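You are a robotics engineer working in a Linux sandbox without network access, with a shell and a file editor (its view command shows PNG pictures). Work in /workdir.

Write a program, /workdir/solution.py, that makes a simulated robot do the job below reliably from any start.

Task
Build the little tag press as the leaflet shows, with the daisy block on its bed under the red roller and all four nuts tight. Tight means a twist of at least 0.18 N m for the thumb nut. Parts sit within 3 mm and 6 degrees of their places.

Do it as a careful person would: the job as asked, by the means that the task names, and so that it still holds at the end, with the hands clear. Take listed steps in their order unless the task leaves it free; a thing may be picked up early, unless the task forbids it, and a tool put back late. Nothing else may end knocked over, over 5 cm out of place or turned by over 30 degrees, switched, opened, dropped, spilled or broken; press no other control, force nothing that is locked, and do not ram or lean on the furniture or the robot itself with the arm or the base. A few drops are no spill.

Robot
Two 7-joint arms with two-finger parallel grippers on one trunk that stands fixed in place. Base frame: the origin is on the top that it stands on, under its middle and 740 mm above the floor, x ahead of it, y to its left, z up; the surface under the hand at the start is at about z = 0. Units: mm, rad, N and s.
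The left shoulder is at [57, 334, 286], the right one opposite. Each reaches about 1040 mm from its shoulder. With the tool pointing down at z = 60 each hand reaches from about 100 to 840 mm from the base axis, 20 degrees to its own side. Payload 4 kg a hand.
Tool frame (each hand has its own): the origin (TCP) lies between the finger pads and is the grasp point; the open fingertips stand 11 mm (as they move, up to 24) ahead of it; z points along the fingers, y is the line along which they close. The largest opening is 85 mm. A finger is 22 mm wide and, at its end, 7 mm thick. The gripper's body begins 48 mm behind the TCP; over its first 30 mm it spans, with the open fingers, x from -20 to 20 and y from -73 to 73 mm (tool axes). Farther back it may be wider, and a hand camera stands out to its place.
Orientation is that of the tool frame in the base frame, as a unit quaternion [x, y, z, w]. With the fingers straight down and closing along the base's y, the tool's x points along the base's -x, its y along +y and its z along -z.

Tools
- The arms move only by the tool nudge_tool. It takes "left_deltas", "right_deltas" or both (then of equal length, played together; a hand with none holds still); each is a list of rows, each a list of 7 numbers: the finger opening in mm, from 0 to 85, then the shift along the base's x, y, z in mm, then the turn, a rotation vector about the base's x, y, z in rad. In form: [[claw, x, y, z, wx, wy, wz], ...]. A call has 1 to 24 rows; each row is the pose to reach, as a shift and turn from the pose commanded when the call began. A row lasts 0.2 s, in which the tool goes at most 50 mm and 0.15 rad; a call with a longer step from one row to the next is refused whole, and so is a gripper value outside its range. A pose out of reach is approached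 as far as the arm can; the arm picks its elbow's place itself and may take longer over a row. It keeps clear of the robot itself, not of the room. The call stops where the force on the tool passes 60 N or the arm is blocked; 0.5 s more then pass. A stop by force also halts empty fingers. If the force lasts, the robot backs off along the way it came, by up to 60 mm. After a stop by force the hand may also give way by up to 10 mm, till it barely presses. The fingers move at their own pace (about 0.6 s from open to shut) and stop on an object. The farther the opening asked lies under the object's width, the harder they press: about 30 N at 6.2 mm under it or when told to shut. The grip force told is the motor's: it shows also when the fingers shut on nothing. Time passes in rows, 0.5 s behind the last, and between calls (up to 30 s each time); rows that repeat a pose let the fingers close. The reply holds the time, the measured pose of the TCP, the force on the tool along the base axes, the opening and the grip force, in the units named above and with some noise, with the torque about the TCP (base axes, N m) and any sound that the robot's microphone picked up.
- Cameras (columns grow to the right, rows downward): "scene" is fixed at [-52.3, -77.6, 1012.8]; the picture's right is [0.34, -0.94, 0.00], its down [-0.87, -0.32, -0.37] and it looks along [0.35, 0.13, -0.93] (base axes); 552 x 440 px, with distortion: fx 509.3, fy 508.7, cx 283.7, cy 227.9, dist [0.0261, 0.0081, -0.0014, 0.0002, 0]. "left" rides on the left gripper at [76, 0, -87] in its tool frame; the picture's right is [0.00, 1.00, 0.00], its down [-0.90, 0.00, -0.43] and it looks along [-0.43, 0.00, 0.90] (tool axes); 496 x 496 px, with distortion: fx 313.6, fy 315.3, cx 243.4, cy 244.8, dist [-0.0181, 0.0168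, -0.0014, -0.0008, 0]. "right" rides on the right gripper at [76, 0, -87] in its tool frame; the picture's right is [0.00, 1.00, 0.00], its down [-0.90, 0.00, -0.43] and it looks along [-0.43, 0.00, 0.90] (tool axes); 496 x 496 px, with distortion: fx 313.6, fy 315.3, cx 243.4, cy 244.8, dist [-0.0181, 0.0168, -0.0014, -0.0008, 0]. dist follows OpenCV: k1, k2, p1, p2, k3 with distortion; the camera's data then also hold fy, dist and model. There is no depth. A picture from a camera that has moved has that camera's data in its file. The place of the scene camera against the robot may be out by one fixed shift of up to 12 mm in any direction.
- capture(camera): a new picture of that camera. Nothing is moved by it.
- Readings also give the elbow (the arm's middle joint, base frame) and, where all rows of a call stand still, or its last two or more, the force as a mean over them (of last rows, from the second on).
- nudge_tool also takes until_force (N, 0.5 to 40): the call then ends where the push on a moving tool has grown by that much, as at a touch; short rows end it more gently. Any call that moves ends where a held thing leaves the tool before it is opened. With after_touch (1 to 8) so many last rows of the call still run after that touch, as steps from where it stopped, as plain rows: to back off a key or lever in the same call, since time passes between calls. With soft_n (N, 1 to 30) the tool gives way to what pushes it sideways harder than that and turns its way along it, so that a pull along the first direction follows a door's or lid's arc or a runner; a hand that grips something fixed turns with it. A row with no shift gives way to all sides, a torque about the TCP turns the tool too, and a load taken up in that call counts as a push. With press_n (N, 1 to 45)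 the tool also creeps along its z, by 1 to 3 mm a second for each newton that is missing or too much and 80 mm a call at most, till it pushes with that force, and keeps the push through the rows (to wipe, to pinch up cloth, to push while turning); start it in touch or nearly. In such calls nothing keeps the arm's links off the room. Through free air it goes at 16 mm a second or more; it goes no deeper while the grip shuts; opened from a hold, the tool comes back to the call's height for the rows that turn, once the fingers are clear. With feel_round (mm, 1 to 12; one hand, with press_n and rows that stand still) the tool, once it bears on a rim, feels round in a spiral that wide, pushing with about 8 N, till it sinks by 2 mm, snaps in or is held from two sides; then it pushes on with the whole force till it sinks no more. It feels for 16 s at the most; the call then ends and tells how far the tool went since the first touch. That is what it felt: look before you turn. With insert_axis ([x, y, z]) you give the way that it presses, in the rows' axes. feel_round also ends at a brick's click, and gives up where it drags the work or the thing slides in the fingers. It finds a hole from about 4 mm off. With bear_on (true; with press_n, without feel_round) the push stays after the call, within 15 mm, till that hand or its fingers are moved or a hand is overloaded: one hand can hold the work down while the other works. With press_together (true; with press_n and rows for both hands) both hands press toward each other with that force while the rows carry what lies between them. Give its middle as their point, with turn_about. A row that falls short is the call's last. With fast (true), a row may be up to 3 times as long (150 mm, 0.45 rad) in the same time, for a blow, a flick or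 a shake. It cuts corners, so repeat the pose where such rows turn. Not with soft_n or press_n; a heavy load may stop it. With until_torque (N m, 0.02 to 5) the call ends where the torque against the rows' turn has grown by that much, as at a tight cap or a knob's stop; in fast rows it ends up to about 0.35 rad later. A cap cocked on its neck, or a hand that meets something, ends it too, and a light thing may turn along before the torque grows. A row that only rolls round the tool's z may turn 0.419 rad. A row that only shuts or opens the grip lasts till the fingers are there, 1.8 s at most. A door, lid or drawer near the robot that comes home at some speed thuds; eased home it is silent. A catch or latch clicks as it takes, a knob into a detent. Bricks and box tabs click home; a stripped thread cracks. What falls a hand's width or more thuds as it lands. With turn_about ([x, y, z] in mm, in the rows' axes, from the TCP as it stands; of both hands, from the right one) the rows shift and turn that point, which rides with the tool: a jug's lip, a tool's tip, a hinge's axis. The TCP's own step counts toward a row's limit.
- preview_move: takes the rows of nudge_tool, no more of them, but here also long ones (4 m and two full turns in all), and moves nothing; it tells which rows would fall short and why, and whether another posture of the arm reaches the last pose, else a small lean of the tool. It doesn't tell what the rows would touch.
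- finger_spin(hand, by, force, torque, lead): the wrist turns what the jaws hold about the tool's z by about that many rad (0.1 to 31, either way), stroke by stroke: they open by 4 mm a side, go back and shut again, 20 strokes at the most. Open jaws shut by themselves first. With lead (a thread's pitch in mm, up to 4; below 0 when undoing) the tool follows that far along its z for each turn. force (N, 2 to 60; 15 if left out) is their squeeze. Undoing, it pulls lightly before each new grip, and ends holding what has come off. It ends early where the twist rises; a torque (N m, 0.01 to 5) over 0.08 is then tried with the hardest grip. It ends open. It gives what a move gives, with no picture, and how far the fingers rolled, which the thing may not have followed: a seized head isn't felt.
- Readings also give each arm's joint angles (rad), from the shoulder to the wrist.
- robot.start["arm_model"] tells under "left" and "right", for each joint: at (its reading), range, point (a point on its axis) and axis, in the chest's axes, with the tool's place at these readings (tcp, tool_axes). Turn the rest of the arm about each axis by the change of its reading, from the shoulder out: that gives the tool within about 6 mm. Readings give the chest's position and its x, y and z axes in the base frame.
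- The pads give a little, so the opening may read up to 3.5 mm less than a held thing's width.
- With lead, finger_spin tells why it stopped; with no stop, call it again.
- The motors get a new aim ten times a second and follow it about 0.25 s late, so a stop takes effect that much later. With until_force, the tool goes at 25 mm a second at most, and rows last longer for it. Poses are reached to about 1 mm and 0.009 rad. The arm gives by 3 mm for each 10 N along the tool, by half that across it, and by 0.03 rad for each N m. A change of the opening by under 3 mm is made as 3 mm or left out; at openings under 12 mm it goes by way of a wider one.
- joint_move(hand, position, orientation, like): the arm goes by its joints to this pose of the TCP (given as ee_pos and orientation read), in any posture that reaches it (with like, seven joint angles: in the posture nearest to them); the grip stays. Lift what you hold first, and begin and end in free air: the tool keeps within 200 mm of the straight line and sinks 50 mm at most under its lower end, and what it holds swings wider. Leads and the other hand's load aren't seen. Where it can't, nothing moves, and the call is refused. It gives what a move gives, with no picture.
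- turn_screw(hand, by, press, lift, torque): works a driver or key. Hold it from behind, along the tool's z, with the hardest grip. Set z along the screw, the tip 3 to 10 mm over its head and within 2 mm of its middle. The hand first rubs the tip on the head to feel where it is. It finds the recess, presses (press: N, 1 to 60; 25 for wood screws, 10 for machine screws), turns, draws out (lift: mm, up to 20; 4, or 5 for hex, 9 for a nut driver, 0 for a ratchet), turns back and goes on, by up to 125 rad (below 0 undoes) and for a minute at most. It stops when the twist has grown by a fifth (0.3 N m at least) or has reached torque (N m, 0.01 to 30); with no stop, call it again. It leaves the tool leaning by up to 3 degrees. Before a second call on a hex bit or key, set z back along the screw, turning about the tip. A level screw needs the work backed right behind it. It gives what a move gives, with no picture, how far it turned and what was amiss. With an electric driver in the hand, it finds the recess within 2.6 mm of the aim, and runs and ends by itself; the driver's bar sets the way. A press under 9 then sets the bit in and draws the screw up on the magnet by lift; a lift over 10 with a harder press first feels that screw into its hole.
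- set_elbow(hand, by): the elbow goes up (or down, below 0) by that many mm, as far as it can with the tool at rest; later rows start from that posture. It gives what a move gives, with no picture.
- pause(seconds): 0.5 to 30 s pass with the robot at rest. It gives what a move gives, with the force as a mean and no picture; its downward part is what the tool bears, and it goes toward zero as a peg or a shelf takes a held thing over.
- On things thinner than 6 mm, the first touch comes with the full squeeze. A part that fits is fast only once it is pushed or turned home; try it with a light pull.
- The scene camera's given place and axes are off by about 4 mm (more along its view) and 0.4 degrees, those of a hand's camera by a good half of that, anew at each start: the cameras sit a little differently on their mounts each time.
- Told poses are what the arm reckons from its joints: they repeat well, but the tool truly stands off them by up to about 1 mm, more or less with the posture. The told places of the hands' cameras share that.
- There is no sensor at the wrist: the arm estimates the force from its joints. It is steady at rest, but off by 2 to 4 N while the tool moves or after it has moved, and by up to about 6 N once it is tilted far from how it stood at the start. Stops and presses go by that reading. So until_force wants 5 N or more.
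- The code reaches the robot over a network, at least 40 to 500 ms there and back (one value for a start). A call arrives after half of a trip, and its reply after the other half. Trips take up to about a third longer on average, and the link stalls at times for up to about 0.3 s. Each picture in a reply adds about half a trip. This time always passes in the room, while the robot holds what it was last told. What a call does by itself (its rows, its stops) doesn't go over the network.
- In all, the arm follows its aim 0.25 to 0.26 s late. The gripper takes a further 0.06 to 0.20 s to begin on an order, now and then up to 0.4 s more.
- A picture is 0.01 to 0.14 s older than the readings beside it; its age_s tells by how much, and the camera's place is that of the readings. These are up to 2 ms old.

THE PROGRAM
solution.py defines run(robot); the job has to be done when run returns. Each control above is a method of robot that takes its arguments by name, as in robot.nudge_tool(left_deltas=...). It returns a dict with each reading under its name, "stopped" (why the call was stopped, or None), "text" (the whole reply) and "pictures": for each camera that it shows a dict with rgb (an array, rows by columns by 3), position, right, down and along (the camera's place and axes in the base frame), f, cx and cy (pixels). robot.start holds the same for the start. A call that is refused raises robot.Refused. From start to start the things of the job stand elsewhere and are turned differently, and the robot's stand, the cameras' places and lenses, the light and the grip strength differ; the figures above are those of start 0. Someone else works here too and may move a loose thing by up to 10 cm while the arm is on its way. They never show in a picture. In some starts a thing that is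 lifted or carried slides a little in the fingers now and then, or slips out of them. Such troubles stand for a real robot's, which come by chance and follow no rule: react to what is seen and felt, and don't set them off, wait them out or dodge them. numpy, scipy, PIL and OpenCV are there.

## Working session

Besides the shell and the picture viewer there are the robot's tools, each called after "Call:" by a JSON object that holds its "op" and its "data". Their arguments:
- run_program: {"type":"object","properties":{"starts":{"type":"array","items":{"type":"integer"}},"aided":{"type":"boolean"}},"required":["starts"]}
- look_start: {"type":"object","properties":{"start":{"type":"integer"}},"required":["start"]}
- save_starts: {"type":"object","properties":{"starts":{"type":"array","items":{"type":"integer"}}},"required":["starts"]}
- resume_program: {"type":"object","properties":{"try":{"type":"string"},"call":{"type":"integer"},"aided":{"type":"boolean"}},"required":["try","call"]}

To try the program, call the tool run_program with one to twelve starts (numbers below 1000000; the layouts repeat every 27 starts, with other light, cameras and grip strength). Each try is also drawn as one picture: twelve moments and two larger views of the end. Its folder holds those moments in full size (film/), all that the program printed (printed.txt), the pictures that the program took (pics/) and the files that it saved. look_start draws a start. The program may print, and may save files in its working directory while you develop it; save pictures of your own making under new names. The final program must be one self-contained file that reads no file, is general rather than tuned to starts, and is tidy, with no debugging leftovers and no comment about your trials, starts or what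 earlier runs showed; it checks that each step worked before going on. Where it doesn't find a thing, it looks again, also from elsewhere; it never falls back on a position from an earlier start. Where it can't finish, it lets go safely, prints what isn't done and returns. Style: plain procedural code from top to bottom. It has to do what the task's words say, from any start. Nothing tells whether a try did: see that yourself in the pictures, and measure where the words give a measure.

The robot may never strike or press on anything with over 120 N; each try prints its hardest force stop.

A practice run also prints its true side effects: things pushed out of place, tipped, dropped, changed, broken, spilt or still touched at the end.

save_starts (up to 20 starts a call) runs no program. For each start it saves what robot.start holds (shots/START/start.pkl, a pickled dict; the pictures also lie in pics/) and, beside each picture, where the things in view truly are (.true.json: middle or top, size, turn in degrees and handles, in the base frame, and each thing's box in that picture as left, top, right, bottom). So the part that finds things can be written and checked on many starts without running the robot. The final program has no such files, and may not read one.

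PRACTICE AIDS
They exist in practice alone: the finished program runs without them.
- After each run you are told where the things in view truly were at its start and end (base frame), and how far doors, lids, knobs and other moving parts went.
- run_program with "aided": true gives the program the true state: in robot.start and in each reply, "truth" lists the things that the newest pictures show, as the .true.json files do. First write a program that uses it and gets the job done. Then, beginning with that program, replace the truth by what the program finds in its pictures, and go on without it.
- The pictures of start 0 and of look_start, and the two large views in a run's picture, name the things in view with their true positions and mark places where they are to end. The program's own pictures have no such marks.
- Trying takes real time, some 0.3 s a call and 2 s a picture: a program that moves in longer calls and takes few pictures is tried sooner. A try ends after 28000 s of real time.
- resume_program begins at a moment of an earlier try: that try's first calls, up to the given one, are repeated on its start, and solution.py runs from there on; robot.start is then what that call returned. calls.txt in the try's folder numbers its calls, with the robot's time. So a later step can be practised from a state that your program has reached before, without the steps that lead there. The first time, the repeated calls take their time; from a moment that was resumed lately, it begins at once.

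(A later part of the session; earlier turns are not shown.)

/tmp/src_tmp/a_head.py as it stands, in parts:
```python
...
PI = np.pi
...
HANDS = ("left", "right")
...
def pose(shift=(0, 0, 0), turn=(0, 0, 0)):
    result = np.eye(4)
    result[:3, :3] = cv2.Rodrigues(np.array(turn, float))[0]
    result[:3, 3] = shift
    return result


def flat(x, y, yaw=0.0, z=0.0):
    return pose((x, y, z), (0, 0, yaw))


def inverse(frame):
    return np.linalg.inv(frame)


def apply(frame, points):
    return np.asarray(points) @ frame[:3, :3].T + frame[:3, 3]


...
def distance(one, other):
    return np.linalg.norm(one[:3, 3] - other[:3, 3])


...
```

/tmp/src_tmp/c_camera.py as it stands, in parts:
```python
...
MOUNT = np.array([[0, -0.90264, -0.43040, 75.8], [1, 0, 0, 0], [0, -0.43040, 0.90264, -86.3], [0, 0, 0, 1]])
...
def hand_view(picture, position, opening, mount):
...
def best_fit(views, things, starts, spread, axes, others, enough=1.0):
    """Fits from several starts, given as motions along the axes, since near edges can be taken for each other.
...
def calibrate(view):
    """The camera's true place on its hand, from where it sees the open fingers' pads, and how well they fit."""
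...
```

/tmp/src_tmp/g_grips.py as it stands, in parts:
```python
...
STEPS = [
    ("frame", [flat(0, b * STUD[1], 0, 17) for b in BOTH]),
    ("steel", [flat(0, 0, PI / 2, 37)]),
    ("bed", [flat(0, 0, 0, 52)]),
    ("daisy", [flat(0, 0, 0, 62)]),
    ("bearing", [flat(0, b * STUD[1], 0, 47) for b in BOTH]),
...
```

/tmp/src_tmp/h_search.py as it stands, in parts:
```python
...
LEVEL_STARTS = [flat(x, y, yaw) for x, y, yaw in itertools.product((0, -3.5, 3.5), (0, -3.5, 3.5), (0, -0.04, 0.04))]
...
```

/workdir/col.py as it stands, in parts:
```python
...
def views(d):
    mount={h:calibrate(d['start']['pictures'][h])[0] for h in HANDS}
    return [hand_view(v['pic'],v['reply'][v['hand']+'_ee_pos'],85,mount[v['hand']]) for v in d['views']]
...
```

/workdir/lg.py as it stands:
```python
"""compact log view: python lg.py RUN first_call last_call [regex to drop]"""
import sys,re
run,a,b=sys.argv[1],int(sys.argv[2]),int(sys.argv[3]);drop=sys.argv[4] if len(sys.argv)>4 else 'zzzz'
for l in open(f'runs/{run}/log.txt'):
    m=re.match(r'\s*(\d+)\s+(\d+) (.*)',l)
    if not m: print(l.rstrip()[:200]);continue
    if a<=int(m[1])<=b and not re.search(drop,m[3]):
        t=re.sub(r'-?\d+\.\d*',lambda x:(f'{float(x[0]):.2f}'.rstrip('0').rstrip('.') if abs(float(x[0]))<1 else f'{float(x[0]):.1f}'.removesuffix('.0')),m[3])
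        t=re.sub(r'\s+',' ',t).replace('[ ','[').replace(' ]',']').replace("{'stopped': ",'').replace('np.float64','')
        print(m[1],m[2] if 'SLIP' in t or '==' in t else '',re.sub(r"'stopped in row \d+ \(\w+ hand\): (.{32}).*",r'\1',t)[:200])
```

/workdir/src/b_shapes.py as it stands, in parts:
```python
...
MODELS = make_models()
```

Call:
{"op": "run_program", "data": {"starts": [189,192,193,194,196,197,198,199,200,202,203,207]}}

```text
start 189: the program ran to its end; ended at 1672 s after 558 calls; force stops 0; side effects: none; picture: runs/033_start189/film.png
truly, at the start (base frame, mm): tag press base middle [347.0, 102.0, 69.0], turned 113.0 degrees; side frame middle [350.0, 307.0, 50.0], turned -23.0 degrees; bearing block middle [198.0, 91.0, 25.0], turned -158.0 degrees; pressure block middle [186.0, 169.0, 9.0], turned -26.0 degrees; bridge bar middle [257.0, 292.0, 5.0], turned 86.0 degrees; side frame middle [133.0, -73.0, 50.0], turned 35.0 degrees; bearing block middle [427.0, -102.0, 25.0], turned -63.0 degrees; pressure block middle [266.0, -298.0, 9.0], turned 25.0 degrees; bridge bar middle [138.0, -207.0, 5.0], turned 72.0 degrees; steel roller middle [273.0, 428.0, 21.0], turned -89.0 degrees; rubber roller middle [272.0, 496.0, 22.0], turned -89.0 degrees; press bed middle [344.0, -180.0, 7.0], turned -83.0 degrees; daisy relief block middle [566.0, -200.0, 9.0], turned 84.0 degrees; thumb nut middle [240.0, -84.0, 8.0], turned 52.0 degrees; thumb nut middle [146.0, -2.0, 8.0], turned -93.0 degrees; thumb nut middle [151.0, -298.0, 8.0], turned -28.0 degrees
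truly, at the end (base frame, mm): tag press base middle [347.0, 102.0, 69.0], turned 113.0 degrees; side frame middle [302.0, 82.0, 67.0], turned 112.0 degrees; bearing block middle [394.0, 121.0, 72.0], turned -68.0 degrees; pressure block middle [302.0, 82.0, 107.0], turned -68.0 degrees; bridge bar middle [394.0, 122.0, 122.0], turned 113.0 degrees; side frame middle [394.0, 121.0, 67.0], turned -68.0 degrees; pressure block middle [394.0, 121.0, 107.0], turned -68.0 degrees; bridge bar middle [302.0, 82.0, 122.0], turned -68.0 degrees; steel roller middle [349.0, 102.0, 37.0], turned -67.0 degrees; rubber roller middle [349.0, 102.0, 96.0], turned 113.0 degrees; press bed middle [348.0, 102.0, 59.0], turned -67.0 degrees; daisy relief block middle [348.0, 102.0, 71.0], turned 113.0 degrees; thumb nut middle [404.0, 96.0, 134.0], turned 147.0 degrees; thumb nut middle [383.0, 146.0, 134.0], turned -149.0 degrees; thumb nut middle [312.0, 58.0, 134.0], turned 5.0 degrees; thumb nut middle [291.0, 107.0, 134.0], turned 116.0 degrees
The press is built.

start 192: the program ran to its end; ended at 1682 s after 597 calls; force stops 0; side effects: none; picture: runs/033_start192/film.png
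truly, at the start (base frame, mm): tag press base middle [302.0, 19.0, 69.0], turned -86.0 degrees; side frame middle [439.0, 342.0, 50.0], turned 173.0 degrees; bearing block middle [361.0, 195.0, 25.0], turned -18.0 degrees; bridge bar middle [166.0, 100.0, 5.0], turned 142.0 degrees; side frame middle [615.0, -259.0, 50.0], turned -172.0 degrees; bearing block middle [264.0, -172.0, 25.0], turned 58.0 degrees; pressure block middle [187.0, -216.0, 9.0], turned -147.0 degrees; bridge bar middle [427.0, 50.0, 5.0], turned -109.0 degrees; steel roller middle [207.0, 342.0, 21.0], turned -125.0 degrees; rubber roller middle [247.0, 397.0, 22.0], turned -125.0 degrees; press bed middle [370.0, -374.0, 7.0], turned -83.0 degrees; daisy relief block middle [170.0, -425.0, 9.0], turned 71.0 degrees; thumb nut middle [551.0, -328.0, 8.0], turned -152.0 degrees; thumb nut middle [352.0, -206.0, 8.0], turned -130.0 degrees; leaflet middle [568.0, 9.0, 133.0], turned -89.0 degrees; roller rest middle [227.0, 370.0, 4.0], turned -125.0 degrees
truly, at the end (base frame, mm): tag press base middle [302.0, 19.0, 69.0], turned -86.0 degrees; side frame middle [353.0, 23.0, 67.0], turned -86.0 degrees; bearing block middle [253.0, 16.0, 72.0], turned -85.0 degrees; pressure block middle [353.0, 24.0, 107.0], turned -85.0 degrees; bridge bar middle [353.0, 23.0, 122.0], turned 94.0 degrees; side frame middle [253.0, 16.0, 67.0], turned -85.0 degrees; bearing block middle [353.0, 24.0, 72.0], turned 94.0 degrees; pressure block middle [253.0, 16.0, 107.0], turned 95.0 degrees; bridge bar middle [253.0, 16.0, 122.0], turned -85.0 degrees; steel roller middle [303.0, 20.0, 37.0], turned -86.0 degrees; rubber roller middle [303.0, 20.0, 96.0], turned -86.0 degrees; press bed middle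 [303.0, 19.0, 59.0], turned 95.0 degrees; daisy relief block middle [303.0, 19.0, 71.0], turned 95.0 degrees; thumb nut middle [255.0, -12.0, 134.0], turned -60.0 degrees; thumb nut middle [251.0, 42.0, 134.0], turned -72.0 degrees; thumb nut middle [354.0, -4.0, 134.0], turned -53.0 degrees
The press is built.

start 193: the program ran to its end; ended at 2098 s after 610 calls; force stops 0; side effects: none; picture: runs/033_start193/film.png
truly, at the start (base frame, mm): tag press base middle [215.0, 68.0, 69.0], turned -1.0 degrees; side frame middle [335.0, 222.0, 50.0], turned -91.0 degrees; bearing block middle [246.0, 312.0, 25.0], turned -83.0 degrees; pressure block middle [174.0, 259.0, 9.0], turned 66.0 degrees; bridge bar middle [55.0, 215.0, 5.0], turned 70.0 degrees; side frame middle [292.0, -83.0, 50.0], turned 76.0 degrees; bearing block middle [405.0, 178.0, 25.0], turned 63.0 degrees; pressure block middle [314.0, -378.0, 9.0], turned -108.0 degrees; bridge bar middle [169.0, -40.0, 5.0], turned -176.0 degrees; steel roller middle [327.0, 443.0, 21.0], turned -95.0 degrees; rubber roller middle [333.0, 511.0, 22.0], turned -95.0 degrees; press bed middle [365.0, -230.0, 7.0], turned -90.0 degrees; daisy relief block middle [476.0, -160.0, 9.0], turned 42.0 degrees; thumb nut middle [441.0, -43.0, 8.0], turned -13.0 degrees; thumb nut middle [374.0, 71.0, 8.0], turned -41.0 degrees; thumb nut middle [488.0, -261.0, 8.0], turned 148.0 degrees
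truly, at the end (base frame, mm): tag press base middle [215.0, 68.0, 69.0], turned 0.0 degrees; side frame middle [216.0, 118.0, 67.0], turned 0.0 degrees; bearing block middle [216.0, 118.0, 72.0], turned -1.0 degrees; pressure block middle [216.0, 118.0, 107.0], turned 0.0 degrees; bridge bar middle [215.0, 17.0, 122.0], turned 180.0 degrees; side frame middle [215.0, 18.0, 67.0], turned 0.0 degrees; bearing block middle [215.0, 18.0, 72.0], turned 180.0 degrees; pressure block middle [215.0, 18.0, 107.0], turned 180.0 degrees; bridge bar middle [215.0, 117.0, 122.0], turned 180.0 degrees; steel roller middle [216.0, 68.0, 37.0], turned 180.0 degrees; rubber roller middle [216.0, 68.0, 96.0], turned 0.0 degrees; press bed middle [215.0, 68.0, 59.0], turned 180.0 degrees; daisy relief block middle [216.0, 68.0, 71.0], turned -1.0 degrees; thumb nut middle [188.0, 18.0, 134.0], turned -116.0 degrees; thumb nut middle [242.0, 118.0, 134.0], turned -53.0 degrees; thumb nut middle [242.0, 18.0, 134.0], turned -134.0 degrees
The press is built.

start 194: the program ran to its end; ended at 1831 s after 551 calls; force stops 0; side effects: none; picture: runs/033_start194/film.png
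truly, at the start (base frame, mm): tag press base middle [264.0, 83.0, 69.0], turned 88.0 degrees; side frame middle [111.0, 142.0, 50.0], turned 157.0 degrees; bearing block middle [443.0, 237.0, 25.0], turned 113.0 degrees; pressure block middle [212.0, 230.0, 9.0], turned -170.0 degrees; bridge bar middle [453.0, 30.0, 5.0], turned -103.0 degrees; side frame middle [225.0, -383.0, 50.0], turned 135.0 degrees; pressure block middle [370.0, 249.0, 9.0], turned -103.0 degrees; steel roller middle [363.0, 360.0, 21.0], turned -67.0 degrees; rubber roller middle [336.0, 422.0, 22.0], turned -67.0 degrees; press bed middle [380.0, -298.0, 7.0], turned -171.0 degrees; daisy relief block middle [367.0, -68.0, 9.0], turned -169.0 degrees; thumb nut middle [466.0, -185.0, 8.0], turned -172.0 degrees; thumb nut middle [249.0, -176.0, 8.0], turned -29.0 degrees; thumb nut middle [120.0, -65.0, 8.0], turned 63.0 degrees; thumb nut middle [283.0, -84.0, 8.0], turned -145.0 degrees; roller rest middle [350.0, 391.0, 4.0], turned -67.0 degrees
truly, at the end (base frame, mm): tag press base middle [264.0, 83.0, 69.0], turned 88.0 degrees; side frame middle [313.0, 81.0, 67.0], turned 88.0 degrees; bearing block middle [313.0, 81.0, 72.0], turned 88.0 degrees; pressure block middle [213.0, 85.0, 107.0], turned -93.0 degrees; bridge bar middle [214.0, 85.0, 122.0], turned 88.0 degrees; side frame middle [213.0, 85.0, 67.0], turned 88.0 degrees; pressure block middle [313.0, 82.0, 107.0], turned -93.0 degrees; bridge bar middle [314.0, 82.0, 122.0], turned 88.0 degrees; steel roller middle [264.0, 83.0, 37.0], turned 88.0 degrees; rubber roller middle [263.0, 83.0, 96.0], turned -92.0 degrees; press bed middle [264.0, 84.0, 59.0], turned -92.0 degrees; daisy relief block middle [263.0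, 84.0, 71.0], turned 88.0 degrees; thumb nut middle [215.0, 112.0, 134.0], turned -100.0 degrees; thumb nut middle [312.0, 54.0, 134.0], turned -19.0 degrees; thumb nut middle [212.0, 58.0, 134.0], turned -139.0 degrees; thumb nut middle [315.0, 108.0, 134.0], turned 103.0 degrees
The press is built.

start 196: the program ran to its end; ended at 1805 s after 564 calls; force stops 0; side effects: none; picture: runs/033_start196/film.png
truly, at the start (base frame, mm): tag press base middle [309.0, 67.0, 69.0], turned 1.0 degrees; side frame middle [504.0, 351.0, 50.0], turned -150.0 degrees; bearing block middle [188.0, 279.0, 25.0], turned -47.0 degrees; pressure block middle [321.0, 181.0, 9.0], turned -92.0 degrees; bridge bar middle [388.0, 171.0, 5.0], turned -6.0 degrees; side frame middle [196.0, -329.0, 50.0], turned -38.0 degrees; bearing block middle [501.0, -216.0, 25.0], turned -162.0 degrees; pressure block middle [514.0, -368.0, 9.0], turned -180.0 degrees; bridge bar middle [120.0, -105.0, 5.0], turned -2.0 degrees; steel roller middle [309.0, 390.0, 21.0], turned -71.0 degrees; rubber roller middle [286.0, 454.0, 22.0], turned -71.0 degrees; press bed middle [404.0, -335.0, 7.0], turned -90.0 degrees; daisy relief block middle [200.0, -454.0, 9.0], turned -65.0 degrees; thumb nut middle [163.0, -169.0, 8.0], turned -98.0 degrees; thumb nut middle [214.0, -42.0, 8.0], turned -11.0 degrees; thumb nut middle [196.0, -94.0, 8.0], turned 171.0 degrees
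truly, at the end (base frame, mm): tag press base middle [309.0, 67.0, 69.0], turned 1.0 degrees; side frame middle [311.0, 17.0, 67.0], turned 1.0 degrees; bearing block middle [311.0, 17.0, 72.0], turned -179.0 degrees; pressure block middle [310.0, 117.0, 107.0], turned -179.0 degrees; bridge bar middle [309.0, 116.0, 122.0], turned -179.0 degrees; side frame middle [309.0, 117.0, 67.0], turned -179.0 degrees; bearing block middle [309.0, 117.0, 72.0], turned -179.0 degrees; pressure block middle [311.0, 17.0, 107.0], turned -179.0 degrees; bridge bar middle [311.0, 17.0, 122.0], turned 1.0 degrees; steel roller middle [310.0, 67.0, 37.0], turned -179.0 degrees; rubber roller middle [311.0, 69.0, 96.0], turned -179.0 degrees; press bed middle [309.0, 67.0, 59.0], turned -179.0 degrees; daisy relief block middle [309.0, 67.0, 71.0], turned 1.0 degrees; thumb nut middle [335.0, 117.0, 134.0], turned 42.0 degrees; thumb nut middle [337.0, 17.0, 134.0], turned -29.0 degrees; thumb nut middle [283.0, 16.0, 134.0], turned -114.0 degrees
The press is built.

start 197: the program ran to its end; ended at 2040 s after 662 calls; force stops 0; side effects: none; picture: runs/033_start197/film.png
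truly, at the start (base frame, mm): tag press base middle [295.0, 84.0, 69.0], turned -4.0 degrees; side frame middle [399.0, 304.0, 50.0], turned -140.0 degrees; bearing block middle [124.0, 222.0, 25.0], turned -172.0 degrees; pressure block middle [348.0, 226.0, 9.0], turned -110.0 degrees; bridge bar middle [173.0, 329.0, 5.0], turned -168.0 degrees; side frame middle [393.0, -44.0, 50.0], turned -31.0 degrees; bearing block middle [213.0, -151.0, 25.0], turned 70.0 degrees; pressure block middle [331.0, -252.0, 9.0], turned 4.0 degrees; bridge bar middle [212.0, -80.0, 5.0], turned 24.0 degrees; steel roller middle [289.0, 419.0, 21.0], turned -68.0 degrees; rubber roller middle [263.0, 482.0, 22.0], turned -68.0 degrees; press bed middle [423.0, -261.0, 7.0], turned -75.0 degrees; thumb nut middle [302.0, -140.0, 8.0], turned -160.0 degrees; thumb nut middle [297.0, -38.0, 8.0], turned 120.0 degrees; thumb nut middle [570.0, -143.0, 8.0], turned 89.0 degrees; leaflet middle [569.0, 106.0, 133.0], turned -88.0 degrees
truly, at the end (base frame, mm): tag press base middle [295.0, 84.0, 69.0], turned -4.0 degrees; side frame middle [299.0, 134.0, 67.0], turned -5.0 degrees; bearing block middle [300.0, 134.0, 72.0], turned 176.0 degrees; pressure block middle [300.0, 134.0, 107.0], turned 176.0 degrees; bridge bar middle [300.0, 134.0, 122.0], turned 176.0 degrees; side frame middle [292.0, 34.0, 67.0], turned 176.0 degrees; bearing block middle [292.0, 34.0, 72.0], turned 176.0 degrees; pressure block middle [293.0, 34.0, 107.0], turned -4.0 degrees; bridge bar middle [292.0, 35.0, 122.0], turned -4.0 degrees; steel roller middle [296.0, 84.0, 37.0], turned 176.0 degrees; rubber roller middle [297.0, 84.0, 96.0], turned 176.0 degrees; press bed middle [296.0, 85.0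, 59.0], turned 176.0 degrees; daisy relief block middle [296.0, 84.0, 71.0], turned 176.0 degrees; thumb nut middle [326.0, 132.0, 134.0], turned -125.0 degrees; thumb nut middle [318.0, 33.0, 134.0], turned 177.0 degrees; thumb nut middle [272.0, 136.0, 134.0], turned -15.0 degrees
The press is built.

start 198: the program ran to its end; ended at 1798 s after 568 calls; force stops 0; side effects: none; picture: runs/033_start198/film.png
truly, at the start (base frame, mm): tag press base middle [308.0, -100.0, 69.0], turned 136.0 degrees; side frame middle [241.0, 232.0, 50.0], turned -78.0 degrees; bearing block middle [170.0, 13.0, 25.0], turned -65.0 degrees; pressure block middle [196.0, -148.0, 9.0], turned -140.0 degrees; bridge bar middle [29.0, -149.0, 5.0], turned 171.0 degrees; side frame middle [381.0, -279.0, 50.0], turned -145.0 degrees; bearing block middle [218.0, -218.0, 25.0], turned 88.0 degrees; pressure block middle [259.0, -357.0, 9.0], turned -66.0 degrees; bridge bar middle [348.0, -492.0, 5.0], turned 43.0 degrees; steel roller middle [152.0, 115.0, 21.0], turned -33.0 degrees; rubber roller middle [94.0, 151.0, 22.0], turned -33.0 degrees; press bed middle [531.0, -353.0, 7.0], turned -37.0 degrees; daisy relief block middle [739.0, -84.0, 9.0], turned 87.0 degrees; thumb nut middle [368.0, -403.0, 8.0], turned -143.0 degrees; thumb nut middle [708.0, -336.0, 8.0], turned -83.0 degrees; thumb nut middle [670.0, -423.0, 8.0], turned 174.0 degrees
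truly, at the end (base frame, mm): tag press base middle [308.0, -100.0, 69.0], turned 136.0 degrees; side frame middle [342.0, -64.0, 67.0], turned 136.0 degrees; bearing block middle [342.0, -63.0, 72.0], turned 136.0 degrees; pressure block middle [273.0, -136.0, 107.0], turned -43.0 degrees; bridge bar middle [342.0, -64.0, 122.0], turned 136.0 degrees; side frame middle [273.0, -136.0, 67.0], turned -44.0 degrees; bearing block middle [273.0, -136.0, 72.0], turned 136.0 degrees; pressure block middle [342.0, -64.0, 107.0], turned 136.0 degrees; bridge bar middle [273.0, -136.0, 122.0], turned 136.0 degrees; steel roller middle [307.0, -100.0, 37.0], turned -44.0 degrees; rubber roller middle [308.0, -100.0, 96.0], turned -44.0 degrees; press bed middle [308.0, -100.0, 59.0], turned -44.0 degrees; daisy relief block middle [308.0, -101.0, 71.0], turned 135.0 degrees; thumb nut middle [292.0, -155.0, 134.0], turned 120.0 degrees; thumb nut middle [253.0, -117.0, 134.0], turned 32.0 degrees; thumb nut middle [323.0, -46.0, 134.0], turned -47.0 degrees
The press is built.

start 199: the program ran to its end; ended at 2273 s after 720 calls; force stops 0; side effects: none; picture: runs/033_start199/film.png
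truly, at the start (base frame, mm): tag press base middle [313.0, 88.0, 69.0], turned -95.0 degrees; side frame middle [444.0, 501.0, 50.0], turned -127.0 degrees; bearing block middle [279.0, 345.0, 25.0], turned 171.0 degrees; pressure block middle [433.0, -33.0, 9.0], turned -177.0 degrees; bridge bar middle [338.0, 249.0, 5.0], turned 41.0 degrees; side frame middle [314.0, -130.0, 50.0], turned 67.0 degrees; bearing block middle [126.0, 139.0, 25.0], turned -161.0 degrees; pressure block middle [74.0, -255.0, 9.0], turned 162.0 degrees; bridge bar middle [210.0, -145.0, 5.0], turned 89.0 degrees; steel roller middle [296.0, 429.0, 21.0], turned -68.0 degrees; rubber roller middle [270.0, 492.0, 22.0], turned -68.0 degrees; press bed middle [235.0, -343.0, 7.0], turned -3.0 degrees; daisy relief block middle [317.0, -427.0, 9.0], turned -45.0 degrees; thumb nut middle [407.0, -240.0, 8.0], turned -169.0 degrees; thumb nut middle [424.0, -108.0, 8.0], turned 140.0 degrees; thumb nut middle [108.0, -69.0, 8.0], turned 67.0 degrees
truly, at the end (base frame, mm): tag press base middle [313.0, 88.0, 69.0], turned -95.0 degrees; side frame middle [263.0, 93.0, 67.0], turned -95.0 degrees; bearing block middle [263.0, 93.0, 72.0], turned -95.0 degrees; pressure block middle [363.0, 83.0, 107.0], turned 85.0 degrees; bridge bar middle [263.0, 93.0, 122.0], turned 85.0 degrees; side frame middle [363.0, 83.0, 67.0], turned -95.0 degrees; bearing block middle [363.0, 84.0, 72.0], turned -95.0 degrees; pressure block middle [263.0, 92.0, 107.0], turned -95.0 degrees; bridge bar middle [364.0, 83.0, 122.0], turned 85.0 degrees; steel roller middle [314.0, 88.0, 37.0], turned -96.0 degrees; rubber roller middle [314.0, 88.0, 96.0], turned -95.0 degrees; press bed middle [313.0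, 88.0, 59.0], turned 85.0 degrees; daisy relief block middle [313.0, 89.0, 71.0], turned -95.0 degrees; thumb nut middle [361.0, 57.0, 134.0], turned -97.0 degrees; thumb nut middle [266.0, 119.0, 134.0], turned -148.0 degrees; thumb nut middle [261.0, 65.0, 134.0], turned 51.0 degrees
The press is built.

start 200: the program ran to its end; ended at 1703 s after 534 calls; force stops 0; side effects: none; picture: runs/033_start200/film.png
truly, at the start (base frame, mm): tag press base middle [282.0, -12.0, 69.0], turned -91.0 degrees; side frame middle [366.0, 230.0, 50.0], turned -1.0 degrees; bearing block middle [421.0, -56.0, 25.0], turned -165.0 degrees; pressure block middle [369.0, 124.0, 9.0], turned 7.0 degrees; bridge bar middle [249.0, 215.0, 5.0], turned 11.0 degrees; side frame middle [214.0, -333.0, 50.0], turned 120.0 degrees; bearing block middle [479.0, -305.0, 25.0], turned -158.0 degrees; pressure block middle [134.0, -200.0, 9.0], turned 143.0 degrees; bridge bar middle [151.0, -110.0, 5.0], turned -57.0 degrees; steel roller middle [374.0, 314.0, 21.0], turned -80.0 degrees; rubber roller middle [361.0, 381.0, 22.0], turned -80.0 degrees; press bed middle [396.0, -250.0, 7.0], turned -91.0 degrees; daisy relief block middle [451.0, -424.0, 9.0], turned -116.0 degrees; thumb nut middle [420.0, 55.0, 8.0], turned -99.0 degrees; thumb nut middle [600.0, -219.0, 8.0], turned 69.0 degrees; thumb nut middle [328.0, -270.0, 8.0], turned 150.0 degrees
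truly, at the end (base frame, mm): tag press base middle [282.0, -12.0, 69.0], turned -91.0 degrees; side frame middle [332.0, -13.0, 67.0], turned 88.0 degrees; pressure block middle [232.0, -12.0, 107.0], turned -91.0 degrees; bridge bar middle [233.0, -12.0, 122.0], turned -91.0 degrees; side frame middle [232.0, -12.0, 67.0], turned -91.0 degrees; bearing block middle [232.0, -12.0, 72.0], turned -91.0 degrees; pressure block middle [332.0, -13.0, 107.0], turned -91.0 degrees; bridge bar middle [332.0, -12.0, 122.0], turned -91.0 degrees; steel roller middle [283.0, -12.0, 37.0], turned -91.0 degrees; rubber roller middle [281.0, -13.0, 96.0], turned 89.0 degrees; press bed middle [282.0, -12.0, 59.0], turned 89.0 degrees; daisy relief block middle [282.0, -12.0, 71.0], turned -91.0 degrees; thumb nut middle [233.0, 16.0, 134.0], turned 119.0 degrees; thumb nut middle [231.0, -38.0, 134.0], turned 168.0 degrees; thumb nut middle [331.0, -40.0, 134.0], turned -140.0 degrees; thumb nut middle [333.0, 14.0, 134.0], turned 77.0 degrees
The press is built.

start 202: the program ran to its end; ended at 1930 s after 609 calls; force stops 0; side effects: none; picture: runs/033_start202/film.png
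truly, at the start (base frame, mm): tag press base middle [295.0, 55.0, 69.0], turned -90.0 degrees; side frame middle [60.0, 162.0, 50.0], turned 132.0 degrees; bearing block middle [163.0, 50.0, 25.0], turned 68.0 degrees; pressure block middle [552.0, 325.0, 9.0], turned 155.0 degrees; bridge bar middle [416.0, 145.0, 5.0], turned -136.0 degrees; side frame middle [466.0, -377.0, 50.0], turned -150.0 degrees; bearing block middle [415.0, 218.0, 25.0], turned 2.0 degrees; pressure block middle [263.0, 221.0, 9.0], turned -42.0 degrees; bridge bar middle [288.0, -329.0, 5.0], turned -175.0 degrees; steel roller middle [346.0, 366.0, 21.0], turned -106.0 degrees; rubber roller middle [364.0, 432.0, 22.0], turned -106.0 degrees; press bed middle [330.0, -99.0, 7.0], turned -172.0 degrees; daisy relief block middle [416.0, -245.0, 9.0], turned -153.0 degrees; thumb nut middle [326.0, -261.0, 8.0], turned 107.0 degrees; thumb nut middle [93.0, -66.0, 8.0], turned 114.0 degrees; thumb nut middle [276.0, -197.0, 8.0], turned 9.0 degrees
truly, at the end (base frame, mm): tag press base middle [295.0, 55.0, 69.0], turned -90.0 degrees; side frame middle [346.0, 55.0, 67.0], turned 90.0 degrees; pressure block middle [245.0, 55.0, 107.0], turned 90.0 degrees; bridge bar middle [346.0, 56.0, 122.0], turned -90.0 degrees; side frame middle [245.0, 55.0, 67.0], turned -90.0 degrees; pressure block middle [346.0, 55.0, 107.0], turned -90.0 degrees; bridge bar middle [244.0, 54.0, 122.0], turned -90.0 degrees; rubber roller middle [296.0, 55.0, 96.0], turned -90.0 degrees; press bed middle [296.0, 56.0, 59.0], turned 90.0 degrees; daisy relief block middle [296.0, 56.0, 71.0], turned 91.0 degrees; thumb nut middle [345.0, 28.0, 134.0], turned -178.0 degrees; thumb nut middle [245.0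, 28.0, 134.0], turned -172.0 degrees; thumb nut middle [245.0, 82.0, 134.0], turned 173.0 degrees; thumb nut middle [345.0, 82.0, 134.0], turned 159.0 degrees; tea tin middle [277.0, -680.0, 32.0], turned -90.0 degrees; candle tin middle [277.0, -765.0, 21.0], turned -90.0 degrees
The press is built.

start 203: the program ran to its end; ended at 1882 s after 554 calls; force stops 0; side effects: none; picture: runs/033_start203/film.png
truly, at the start (base frame, mm): tag press base middle [188.0, -46.0, 69.0], turned -161.0 degrees; side frame middle [417.0, 469.0, 50.0], turned -19.0 degrees; bearing block middle [354.0, -101.0, 25.0], turned 134.0 degrees; pressure block middle [418.0, 187.0, 9.0], turned -177.0 degrees; bridge bar middle [323.0, 176.0, 5.0], turned 53.0 degrees; side frame middle [294.0, -222.0, 50.0], turned 5.0 degrees; bearing block middle [335.0, -40.0, 25.0], turned 100.0 degrees; pressure block middle [412.0, -382.0, 9.0], turned -145.0 degrees; bridge bar middle [185.0, -222.0, 5.0], turned -20.0 degrees; steel roller middle [323.0, 295.0, 21.0], turned -89.0 degrees; rubber roller middle [321.0, 363.0, 22.0], turned -89.0 degrees; press bed middle [319.0, -501.0, 7.0], turned 10.0 degrees; daisy relief block middle [405.0, -231.0, 9.0], turned 151.0 degrees; thumb nut middle [383.0, -32.0, 8.0], turned 160.0 degrees; thumb nut middle [309.0, -332.0, 8.0], turned 77.0 degrees; thumb nut middle [568.0, -329.0, 8.0], turned 64.0 degrees
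truly, at the end (base frame, mm): tag press base middle [188.0, -46.0, 69.0], turned -161.0 degrees; side frame middle [172.0, 2.0, 67.0], turned -161.0 degrees; bearing block middle [205.0, -93.0, 72.0], turned 19.0 degrees; pressure block middle [204.0, -93.0, 107.0], turned -161.0 degrees; bridge bar middle [172.0, 2.0, 122.0], turned 19.0 degrees; side frame middle [204.0, -93.0, 67.0], turned 19.0 degrees; bearing block middle [173.0, 1.0, 72.0], turned 19.0 degrees; pressure block middle [172.0, 1.0, 107.0], turned 19.0 degrees; bridge bar middle [204.0, -94.0, 122.0], turned -161.0 degrees; steel roller middle [188.0, -46.0, 37.0], turned 19.0 degrees; rubber roller middle [188.0, -46.0, 96.0], turned -161.0 degrees; press bed middle [188.0, -45.0, 59.0], turned 19.0 degrees; daisy relief block middle [189.0, -46.0, 71.0], turned 19.0 degrees; thumb nut middle [179.0, -102.0, 134.0], turned 170.0 degrees; thumb nut middle [147.0, -7.0, 134.0], turned -69.0 degrees; thumb nut middle [198.0, 10.0, 134.0], turned -133.0 degrees
The press is built.

start 207: the program ran to its end; ended at 1702 s after 552 calls; force stops 0; side effects: none; picture: runs/033_start207/film.png
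truly, at the start (base frame, mm): tag press base middle [299.0, -22.0, 69.0], turned 26.0 degrees; side frame middle [492.0, 321.0, 50.0], turned -142.0 degrees; bearing block middle [367.0, 136.0, 25.0], turned 93.0 degrees; pressure block middle [156.0, 140.0, 9.0], turned 135.0 degrees; bridge bar middle [265.0, 198.0, 5.0], turned 107.0 degrees; side frame middle [192.0, -452.0, 50.0], turned 70.0 degrees; bearing block middle [196.0, -252.0, 25.0], turned -179.0 degrees; pressure block middle [288.0, -429.0, 9.0], turned -36.0 degrees; bridge bar middle [117.0, -120.0, 5.0], turned -113.0 degrees; steel roller middle [330.0, 314.0, 21.0], turned -102.0 degrees; rubber roller middle [344.0, 380.0, 22.0], turned -102.0 degrees; press bed middle [393.0, -286.0, 7.0], turned -83.0 degrees; daisy relief block middle [530.0, -279.0, 9.0], turned -80.0 degrees; thumb nut middle [466.0, -372.0, 8.0], turned 13.0 degrees; thumb nut middle [381.0, -423.0, 8.0], turned 160.0 degrees; thumb nut middle [96.0, -195.0, 8.0], turned 132.0 degrees
truly, at the end (base frame, mm): tag press base middle [299.0, -22.0, 69.0], turned 26.0 degrees; side frame middle [321.0, -66.0, 67.0], turned 26.0 degrees; bearing block middle [321.0, -66.0, 72.0], turned 26.0 degrees; pressure block middle [321.0, -66.0, 107.0], turned 26.0 degrees; bridge bar middle [321.0, -66.0, 122.0], turned 26.0 degrees; side frame middle [277.0, 24.0, 67.0], turned -154.0 degrees; bearing block middle [277.0, 24.0, 72.0], turned -153.0 degrees; pressure block middle [277.0, 24.0, 107.0], turned -153.0 degrees; bridge bar middle [278.0, 24.0, 122.0], turned -154.0 degrees; steel roller middle [299.0, -21.0, 37.0], turned -154.0 degrees; rubber roller middle [299.0, -20.0, 96.0], turned 26.0 degrees; press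 bed middle [300.0, -22.0, 59.0], turned -154.0 degrees; daisy relief block middle [299.0, -21.0, 71.0], turned -154.0 degrees; thumb nut middle [297.0, -78.0, 134.0], turned 28.0 degrees; thumb nut middle [346.0, -54.0, 134.0], turned 169.0 degrees; thumb nut middle [301.0, 35.0, 134.0], turned -64.0 degrees
The press is built.
```

```bash
cd /workdir && cp solution.py final_033.py; ls runs/033_start196/pics | tail -5; cat $(ls runs/033_start196/pics/*.json | tail -1); echo; tail -30 runs/033_start196/calls.txt | cut -c1-220; cat runs/033_start196/printed.txt
```

```text
598_right.png
615_right.json
615_right.png
617_right.json
617_right.png
{"position": [371.7, 32.3, 268.8], "right": [-0.4958, -0.8685, 0.0023], "down": [-0.7842, 0.4488, 0.4284], "along": [-0.3731, 0.2106, -0.9036], "f": 313.6, "cx": 243.4, "cy": 244.8, "fy": 315.3, "dist": [-0.0181, 0.0168, -0.0014, -0.0008, 0], "model": "radial", "age_s": 0.047}
535 1560.1 s nudge_tool
536 1561.8 s nudge_tool
537 1563.1 s nudge_tool
538 1564.6 s nudge_tool
539 1566.1 s nudge_tool
540 1567.6 s nudge_tool
541 1568.7 s nudge_tool
542 1568.9 s capture
543 1574.8 s nudge_tool
544 1576.0 s nudge_tool
545 1576.2 s capture
546 1584.3 s nudge_tool
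547 1644.8 s finger_spin
548 1717.5 s finger_spin
549 1769.8 s finger_spin
550 1770.9 s nudge_tool
551 1772.8 s nudge_tool
552 1774.1 s nudge_tool
553 1775.4 s nudge_tool
554 1787.0 s finger_spin
555 1788.2 s nudge_tool
556 1790.2 s nudge_tool
557 1791.2 s nudge_tool
558 1792.5 s nudge_tool
559 1793.8 s nudge_tool
560 1794.1 s capture
561 1796.0 s nudge_tool
562 1796.2 s capture
563 1803.4 s nudge_tool
564 1804.9 s nudge_tool
The press is built.
```

View /workdir/runs/033_start196/film.png

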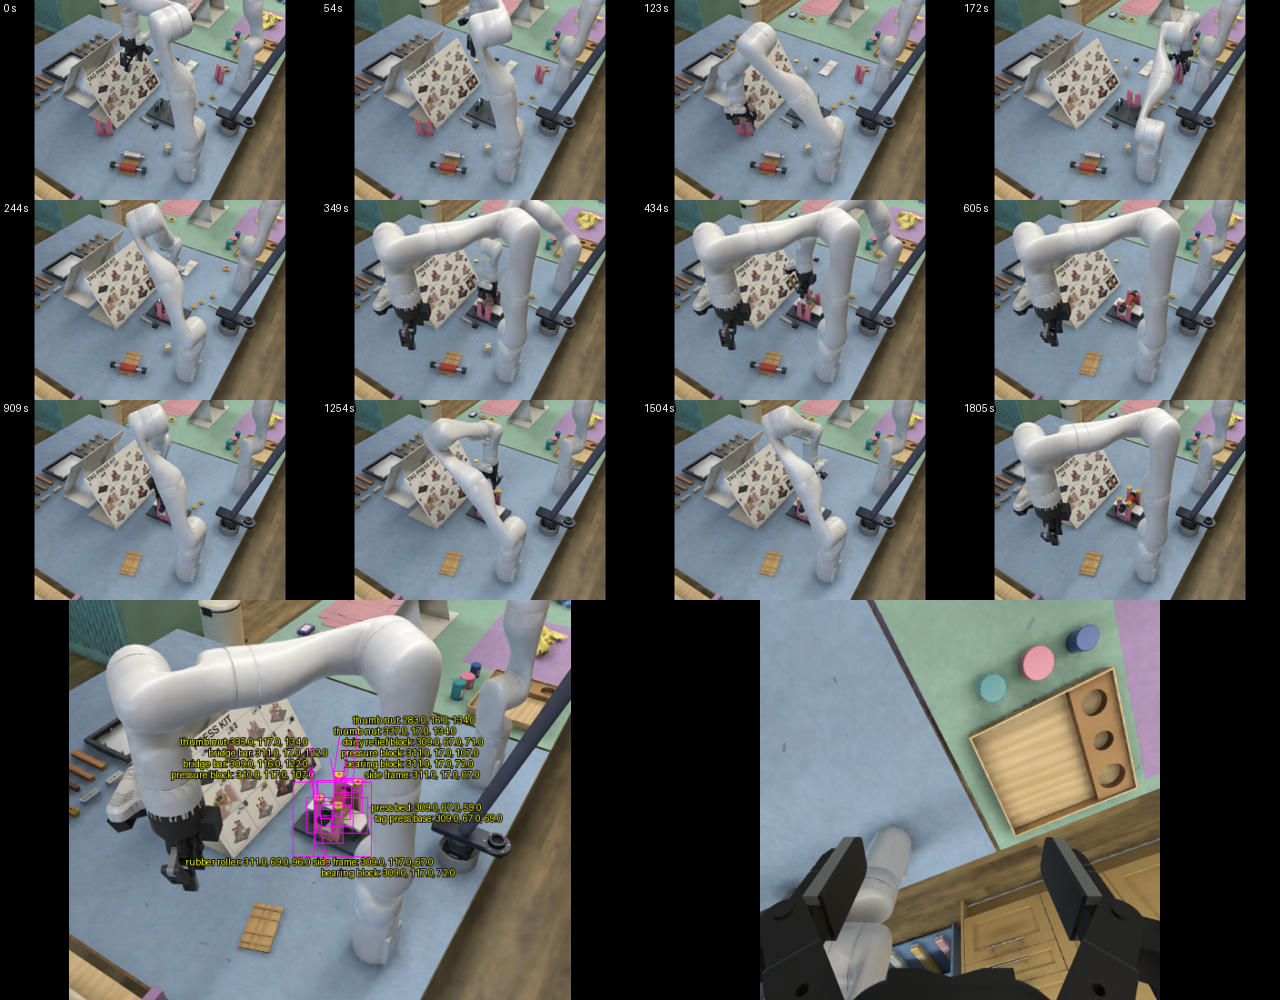

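```bash
cd /workdir && export OMP_NUM_THREADS=1 OPENBLAS_NUM_THREADS=1 && cat > fm.py <<'E'
"""measure a final run's end state from its pictures: fm.py RUN x y yaw"""
from rv import *
def note(*a): pass
def load(f,opening,mount):
    j=json.load(open(f[:-4]+'.json'));j['rgb']=cv2.imread(f)[:,:,::-1].copy()
    R=np.column_stack([j['right'],j['down'],j['along']])@MOUNT[:3,:3].T
    v=hand_view(j,np.array(j['position'])-R@MOUNT[:3,3],opening,mount);v['file']=f;return v
def files(run):
    fs=[f for f in glob.glob(f'runs/{run}/pics/*.png') if 'scene' not in f and not f.split('/')[-1].startswith('000_')]
    return sorted(fs,key=lambda f:int(f.split('/')[-1].split('_')[0]))
def mounts(run):
    M={}
    for h in HANDS:
        own=[f for f in files(run) if h in f.split('/')[-1]][:5]
        ms=[m for m,_ in sorted((calibrate(load(f,85,MOUNT)) for f in own),key=lambda e:-e[1])[:3]]
        M[h]=min(ms,key=lambda m:sum(distance(m,o) for o in ms))
    return M
def measure(run,x,y,yaw,n=45):
    M=mounts(run);P=flat(x,y,np.radians(yaw));rows={};views=[]
    seats=[(k,s) for k,ss in STEPS for s in ss if k!='nut']
    for f in files(run)[-n:]:
        v=load(f,40,M['left' if 'left' in f.split('/')[-1] else 'right'])
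        t=apply(inverse(P),v['tool'][:3,3])
        if not(np.hypot(*t[:2])<130 and t[2]>190): continue
        th=[(MODELS['base'],P)]+[(MODELS[k],P@s) for k,s in seats]
        sh,m=best_fit([v],th,LEVEL_STARTS[:1],(3,3,1,1e-3,1e-3,0.03),P,[])
        Q=m@P;th=[(MODELS['base'],Q)]+[(MODELS[k],Q@s) for k,s in seats]
        sh,m=best_fit([v],th[:1],[pose()],(1,1,0.3,1e-3,1e-3,0.01),Q,th[1:]);Q=m@Q
        if sh<0.55: continue
        views.append((v,Q))
        for i,(k,s) in enumerate(seats):
            if k not in('rubber','bed','bar','frame'): continue
            th=[(MODELS['base'],Q)]+[(MODELS[kk],Q@ss) for j,(kk,ss) in enumerate(seats) if j!=i]
            sh,m=best_fit([v],[(MODELS[k],Q@s)],[flat(a,0) for a in ((0,-2,2) if k=='rubber' else (0,))],(2,2,0.2,1e-3,1e-3,0.02),Q@s,th)
            if sh>0.5: rows.setdefault((k,i),[]).append((inverse(Q)@m@Q@s-s)[:2,3])
    return {k:(np.median(r,0),len(r)) for k,r in rows.items()},views
if __name__=='__main__':
    for a in sys.argv[1:]:
        run,x,y,yaw=a.split(',');r,_=measure(run,float(x),float(y),float(yaw))
        print(run,' '.join(f'{k[0][:3]}({o[0]:.1f},{o[1]:.1f})' for k,(o,n) in r.items()),max(n for o,n in r.values()),flush=True)
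E
P=033_start; (python fm.py ${P}189,347,102,113 ${P}192,302,19,-86 ${P}193,215,68,0 ${P}194,264,83,88 ${P}196,309,67,1 ${P}197,295,84,-4 > /tmp/a.txt &  python fm.py ${P}198,308,-100,136 ${P}199,313,88,-95 ${P}200,282,-12,-91 ${P}202,295,55,-90 ${P}203,188,-46,-161 ${P}207,299,-22,26 > /tmp/b.txt; wait); cat /tmp/a.txt /tmp/b.txt
```

```text
033_start189 fra(-0.6,-0.3) fra(-0.1,-0.2) bed(-0.2,-0.4) rub(-0.4,-0.9) bar(0.6,-0.6) bar(-0.7,-0.1) 13
033_start192 fra(-0.7,-0.1) fra(-0.7,0.9) bed(-0.2,0.3) rub(-1.2,0.7) bar(-0.4,0.5) bar(-0.7,0.5) 13
033_start193 fra(0.3,0.3) fra(-0.0,0.1) bed(0.5,0.1) rub(0.4,0.0) bar(0.4,-0.5) bar(-0.3,-0.1) 14
033_start194 fra(0.7,0.1) fra(0.4,0.4) bed(1.3,-0.1) rub(0.6,0.9) bar(0.7,-0.3) bar(0.4,0.1) 16
033_start196 fra(0.5,-0.1) fra(0.6,0.2) bed(-0.7,0.2) rub(1.1,1.9) bar(0.6,-0.2) bar(0.6,-0.4) 16
033_start197 fra(0.7,-0.5) fra(0.4,0.1) bed(0.9,0.3) rub(1.3,-0.8) bar(0.5,-0.1) bar(0.5,-0.4) 10
033_start198 fra(0.6,-0.2) fra(0.1,0.0) bed(0.0,0.1) rub(0.4,-0.3) bar(0.4,0.1) bar(-0.3,0.2) 16
033_start199 fra(-0.8,-0.4) fra(0.3,-0.0) bed(-0.1,-0.1) rub(-0.4,0.2) bar(-0.5,-0.5) bar(0.3,0.3) 19
033_start200 fra(0.7,0.1) fra(-0.4,0.1) bed(-0.1,-0.1) rub(0.6,-0.6) bar(0.5,0.5) bar(-0.5,-0.1) 16
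033_start202 fra(-0.3,0.2) fra(-0.0,0.6) bed(-0.7,0.5) rub(0.5,0.3) bar(0.8,-0.4) bar(-0.3,0.6) 12
033_start203 fra(0.1,-0.0) fra(0.2,0.4) bed(1.0,0.4) rub(0.1,0.5) bar(-0.2,0.1) bar(0.5,0.6) 16
033_start207 fra(-0.2,-0.0) fra(0.0,0.2) bed(0.3,-0.4) rub(-0.0,1.4) bar(-0.4,0.3) bar(0.4,-0.1) 14
```

```bash
cd /workdir && export OMP_NUM_THREADS=1 OPENBLAS_NUM_THREADS=1 && cat > fm2.py <<'E'
from fm import *
run,x,y,yaw=sys.argv[1].split(',');M=mounts(run);P=flat(float(x),float(y),np.radians(float(yaw)))
fs=files(run);out=[]
seats=[(k,s) for k,ss in STEPS[:5] for s in ss]
for f in fs[40:]:
    v=load(f,40,M['left' if 'left' in f.split('/')[-1] else 'right'])
    t=apply(inverse(P),v['tool'][:3,3])
    if not(np.hypot(*t[:2])<130 and t[2]>110): continue
    th=[(MODELS['base'],P)]+[(MODELS[k],P@s) for k,s in seats]
    sh,m=best_fit([v],th,LEVEL_STARTS[:1],(3,3,0.2,1e-3,1e-3,0.03),P,[]);Q=m@P
    th=[(MODELS['base'],Q)]+[(MODELS[k],Q@s) for k,s in seats]
    res=[]
    for s in (flat(0,0,PI/2,96),flat(0,0,PI/2,t[2]-12.8)):
        sh2,m=best_fit([v],[(MODELS['rubber'],Q@s)],[flat(a,0) for a in (0,-2,2)],(2,2,0.5,1e-3,1e-2,0.02),Q@s,th);res.append((sh2,(inverse(Q)@m@Q@s)[:3,3]))
    sh2,o=max(res,key=lambda e:e[0])
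    if sh2>0.6: print(f.split('/')[-1],t.round(1),round(sh,2),o.round(1),round(sh2,2))
E
python fm2.py 033_start196,309,67,1 | head -16 & python fm2.py 033_start207,299,-22,26 > /tmp/b.txt; wait; echo; head -14 /tmp/b.txt
```

```text
281_left.png [  1.    0.8 174.6] 0.39 [  0.4   1.2 162.5] 0.8
283_left.png [  0.7  -0.9 150.6] 0.38 [  0.4  -0.5 138.6] 0.8
286_left.png [  1.1  -0.9 144.2] 0.36 [  0.8  -0.7 131.9] 0.77
295_left.png [  1.5  -1.3 204.3] 0.56 [ 1.  -0.5 95.9] 0.9
308_right.png [  1.1 -52.3 196.6] 0.53 [ 1.1 -0.6 96.1] 0.72
310_right.png [  1.7 -50.3 166.8] 0.46 [ 1.1 -0.7 96.2] 0.71
312_right.png [  2.1 -49.7 159.7] 0.45 [ 1.  -0.8 96.2] 0.68
320_right.png [  1.5 -50.6 205.4] 0.54 [ 1.   2.  96.2] 0.76
347_right.png [  2.   49.5 197.4] 0.49 [ 1.1  1.9 96.2] 0.73
349_right.png [  1.9  50.4 167.2] 0.47 [ 1.1  2.  96.3] 0.71
351_right.png [  1.5  50.  162.7] 0.47 [ 1.   2.  96.3] 0.65
359_right.png [  0.3  49.4 206.3] 0.52 [ 1.   1.8 96.2] 0.73
372_left.png [  0.3 -48.9 188.7] 0.45 [ 1.1  1.8 96.2] 0.75
374_left.png [  1.6 -48.5 178.5] 0.41 [ 1.1  2.  96.1] 0.64
376_left.png [  1.  -49.4 172.2] 0.43 [ 0.8  1.3 95.8] 0.66
386_left.png [  2.  -48.9 212.3] 0.5 [ 1.   1.5 95.7] 0.8

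277_left.png [  0.9   0.4 174.9] 0.45 [ -0.6   0.  162.2] 0.78
279_left.png [  2.    0.6 152. ] 0.45 [  0.8   0.2 139.4] 0.79
281_left.png [  0.6   0.2 145. ] 0.42 [ -0.5  -0.2 132.5] 0.79
291_left.png [  0.6   0.1 204.3] 0.61 [-0.5 -0.2 96.2] 0.83
308_right.png [ -0.4 -49.3 196.2] 0.6 [-0.5 -0.4 96.4] 0.78
310_right.png [  0.1 -50.3 166.3] 0.56 [-0.5 -0.4 96.3] 0.73
312_right.png [  0.7 -49.9 159.2] 0.56 [-0.6 -0.5 96.1] 0.72
320_right.png [  0.7 -49.1 204.1] 0.6 [-0.2  1.2 96.3] 0.84
334_right.png [  0.8  49.8 197.2] 0.55 [-0.   1.6 96.2] 0.75
336_right.png [  0.3  50.3 167.5] 0.48 [ 0.2  1.7 96.1] 0.68
338_right.png [ -0.4  51.  160.9] 0.53 [ 0.1  1.6 96.1] 0.67
347_right.png [  0.2  50.8 205.6] 0.57 [-0.   1.6 96.2] 0.8
358_right.png [  0.2 -49.3 188.6] 0.54 [-0.1  0.9 96.3] 0.72
360_right.png [  1.  -49.3 179.2] 0.49 [-0.3  1.4 96.1] 0.65
```

```bash
cd /workdir && for r in runs/032_*; do echo -n "${r#*start}: "; python lg.py ${r#runs/} 0 9000 | awk '/step 9 /{f=1} /step 11 /{f=0} f' | grep -B1 " down " | grep -v "^--" | grep -v "hover\|load" | cut -c5-100 | sed 's/move ends the force.*/STOP/' | tr -s ' ' | tr '\n' '|'; echo; done
python - <<'E'
import cv2,numpy as np
ims=[cv2.resize(cv2.imread(f'runs/033_start196/pics/{n}_right.png')[60:400,80:420],None,fx=2,fy=2,interpolation=cv2.INTER_CUBIC) for n in (312,320)]
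cv2.imwrite('/tmp/s.png',np.hstack(ims))
E
sed -n 280,300p runs/033_start196/calls.txt | tr '\n' ';'
```

```text
163:  down [0.31 0.09 4.6 0.51 -0.11 -0.2] [0.5 0 2.9]| down [0.17 0.49 6 0.28 -0.32 -0.35] [0 0.5 6.1]|
164:  down [-0.15 0.41 3.5 0.13 0.19 -0.05] [-1.3 0.1 1.5]| set down [0.26 0.24 0.29 0.29 0.16 0.29]| down [0.11 0.47 4.7 0.04 -0.27 -0.17] [-2 1.3 3.4]|
168:  down [0.08 0.01 5.4 0.03 -0.4 -0.27] [0.7 1 3.4]| set down [-0.25 -0.43 0.29 -0.09 -0.17 0.22]| down [0.11 -0.02 4.4 0.22 -0.03 -0.09] [-1.1 2.1 2.3]|
174:  down [0.2 0.03 5.1 -0.21 0.05 0.07] [-1.2 -0.2 4.6]| set down [-0.1 -0.16 -0.2 -0.1 0.14 0.35]| set down [-0.15 0.61 -0.47 -0.04 0.06 -0.26]| set down [-0.1 0.08 0.63 0.21 -0.21 0.4]| down [0.39 0.13 5.1 -0.2 -0.19 -0.21] [0.7 -0.5 3.2]|
177:  down [-0.18 0.02 4 -0.13 -0.01 -0.15] [-0.9 -0.7 4.7]| set down [0.27 0.08 -0.39 -0.12 0.11 -0.32]| STOP| set down [-0.36 0.36 0.44 -0.04 -0.12 -0.03]| down [-0.01 -0.13 5.1 -0.34 0.21 -0.03] [-2.3 -0.1 6]|
178:  down [0.12 0.28 4.5 0.11 -0.03 0.07] [-0.9 -0.9 1.9]| down [-0.19 0.47 3.1 0.45 0.23 0.09] [0.1 -1 -1.5]|
179:  down [-0.34 -0.04 5 -0.05 0.07 0.04] [-0.6 -1.3 4.3]| set down [-0.43 -0.16 -0.19 -0.08 0.32 -0.2]| down [-0.22 0.02 3.5 0.03 -0.09 0.06] [-1.4 0.2 0.6]|
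181:  STOP| down [-0.06 -0.06 5 -0.28 0.08 -0.02] [-1.9 -0.1 3.5]| set down [0.33 0.28 0.26 0.13 -0.02 -0.26]| down [0.46 0.49 4.7 -0.17 0.03 -0.15] [-1.4 -0.8 2.2]|
182:  down [-0.82 -0.18 3.1 -0.22 0.22 0.06] [-0.5 -3.7 1.5]| set down [-0.17 -0.08 0.04 -0.01 0.08 0.25]| down [-0.33 -0.51 4.7 -0.08 0.19 -0.14] [-0.3 0.7 3.4]|
183:  down [0.29 -0.08 3.1 -0.01 -0.03 -0.18] [-0.1 -0.4 0.4]| down [0.25 0.28 4.7 0.25 -0.07 0.42] [-1.1 1.9 1.3]|
184:  down [-0.12 -0.13 4.9 -0.07 -0.02 0.12] [0.1 -0.1 3.4]| down [-0.43 0.09 3.3 -0.04 0.21 -0.12] [0.3 -2.2 1.5]|
186:  down [0.27 -0.06 5.1 0.28 0.03 0.42] [0.7 -0.6 4]| down [0.12 0.51 4 0.22 0.04 0.28] [1 0.1 1.4]|
280 537.3 s nudge_tool;281 538.8 s nudge_tool;282 539.9 s nudge_tool;283 540.1 s capture;284 544.8 s nudge_tool;285 546.9 s nudge_tool;286 547.0 s capture;287 551.5 s nudge_tool;288 552.6 s nudge_tool;289 552.8 s capture;290 554.6 s nudge_tool;291 554.9 s capture;292 557.7 s nudge_tool;293 560.0 s nudge_tool;294 560.2 s capture;295 562.3 s nudge_tool;296 564.3 s nudge_tool;297 565.8 s nudge_tool;298 567.3 s nudge_tool;299 568.8 s nudge_tool;300 570.0 s nudge_tool;
```

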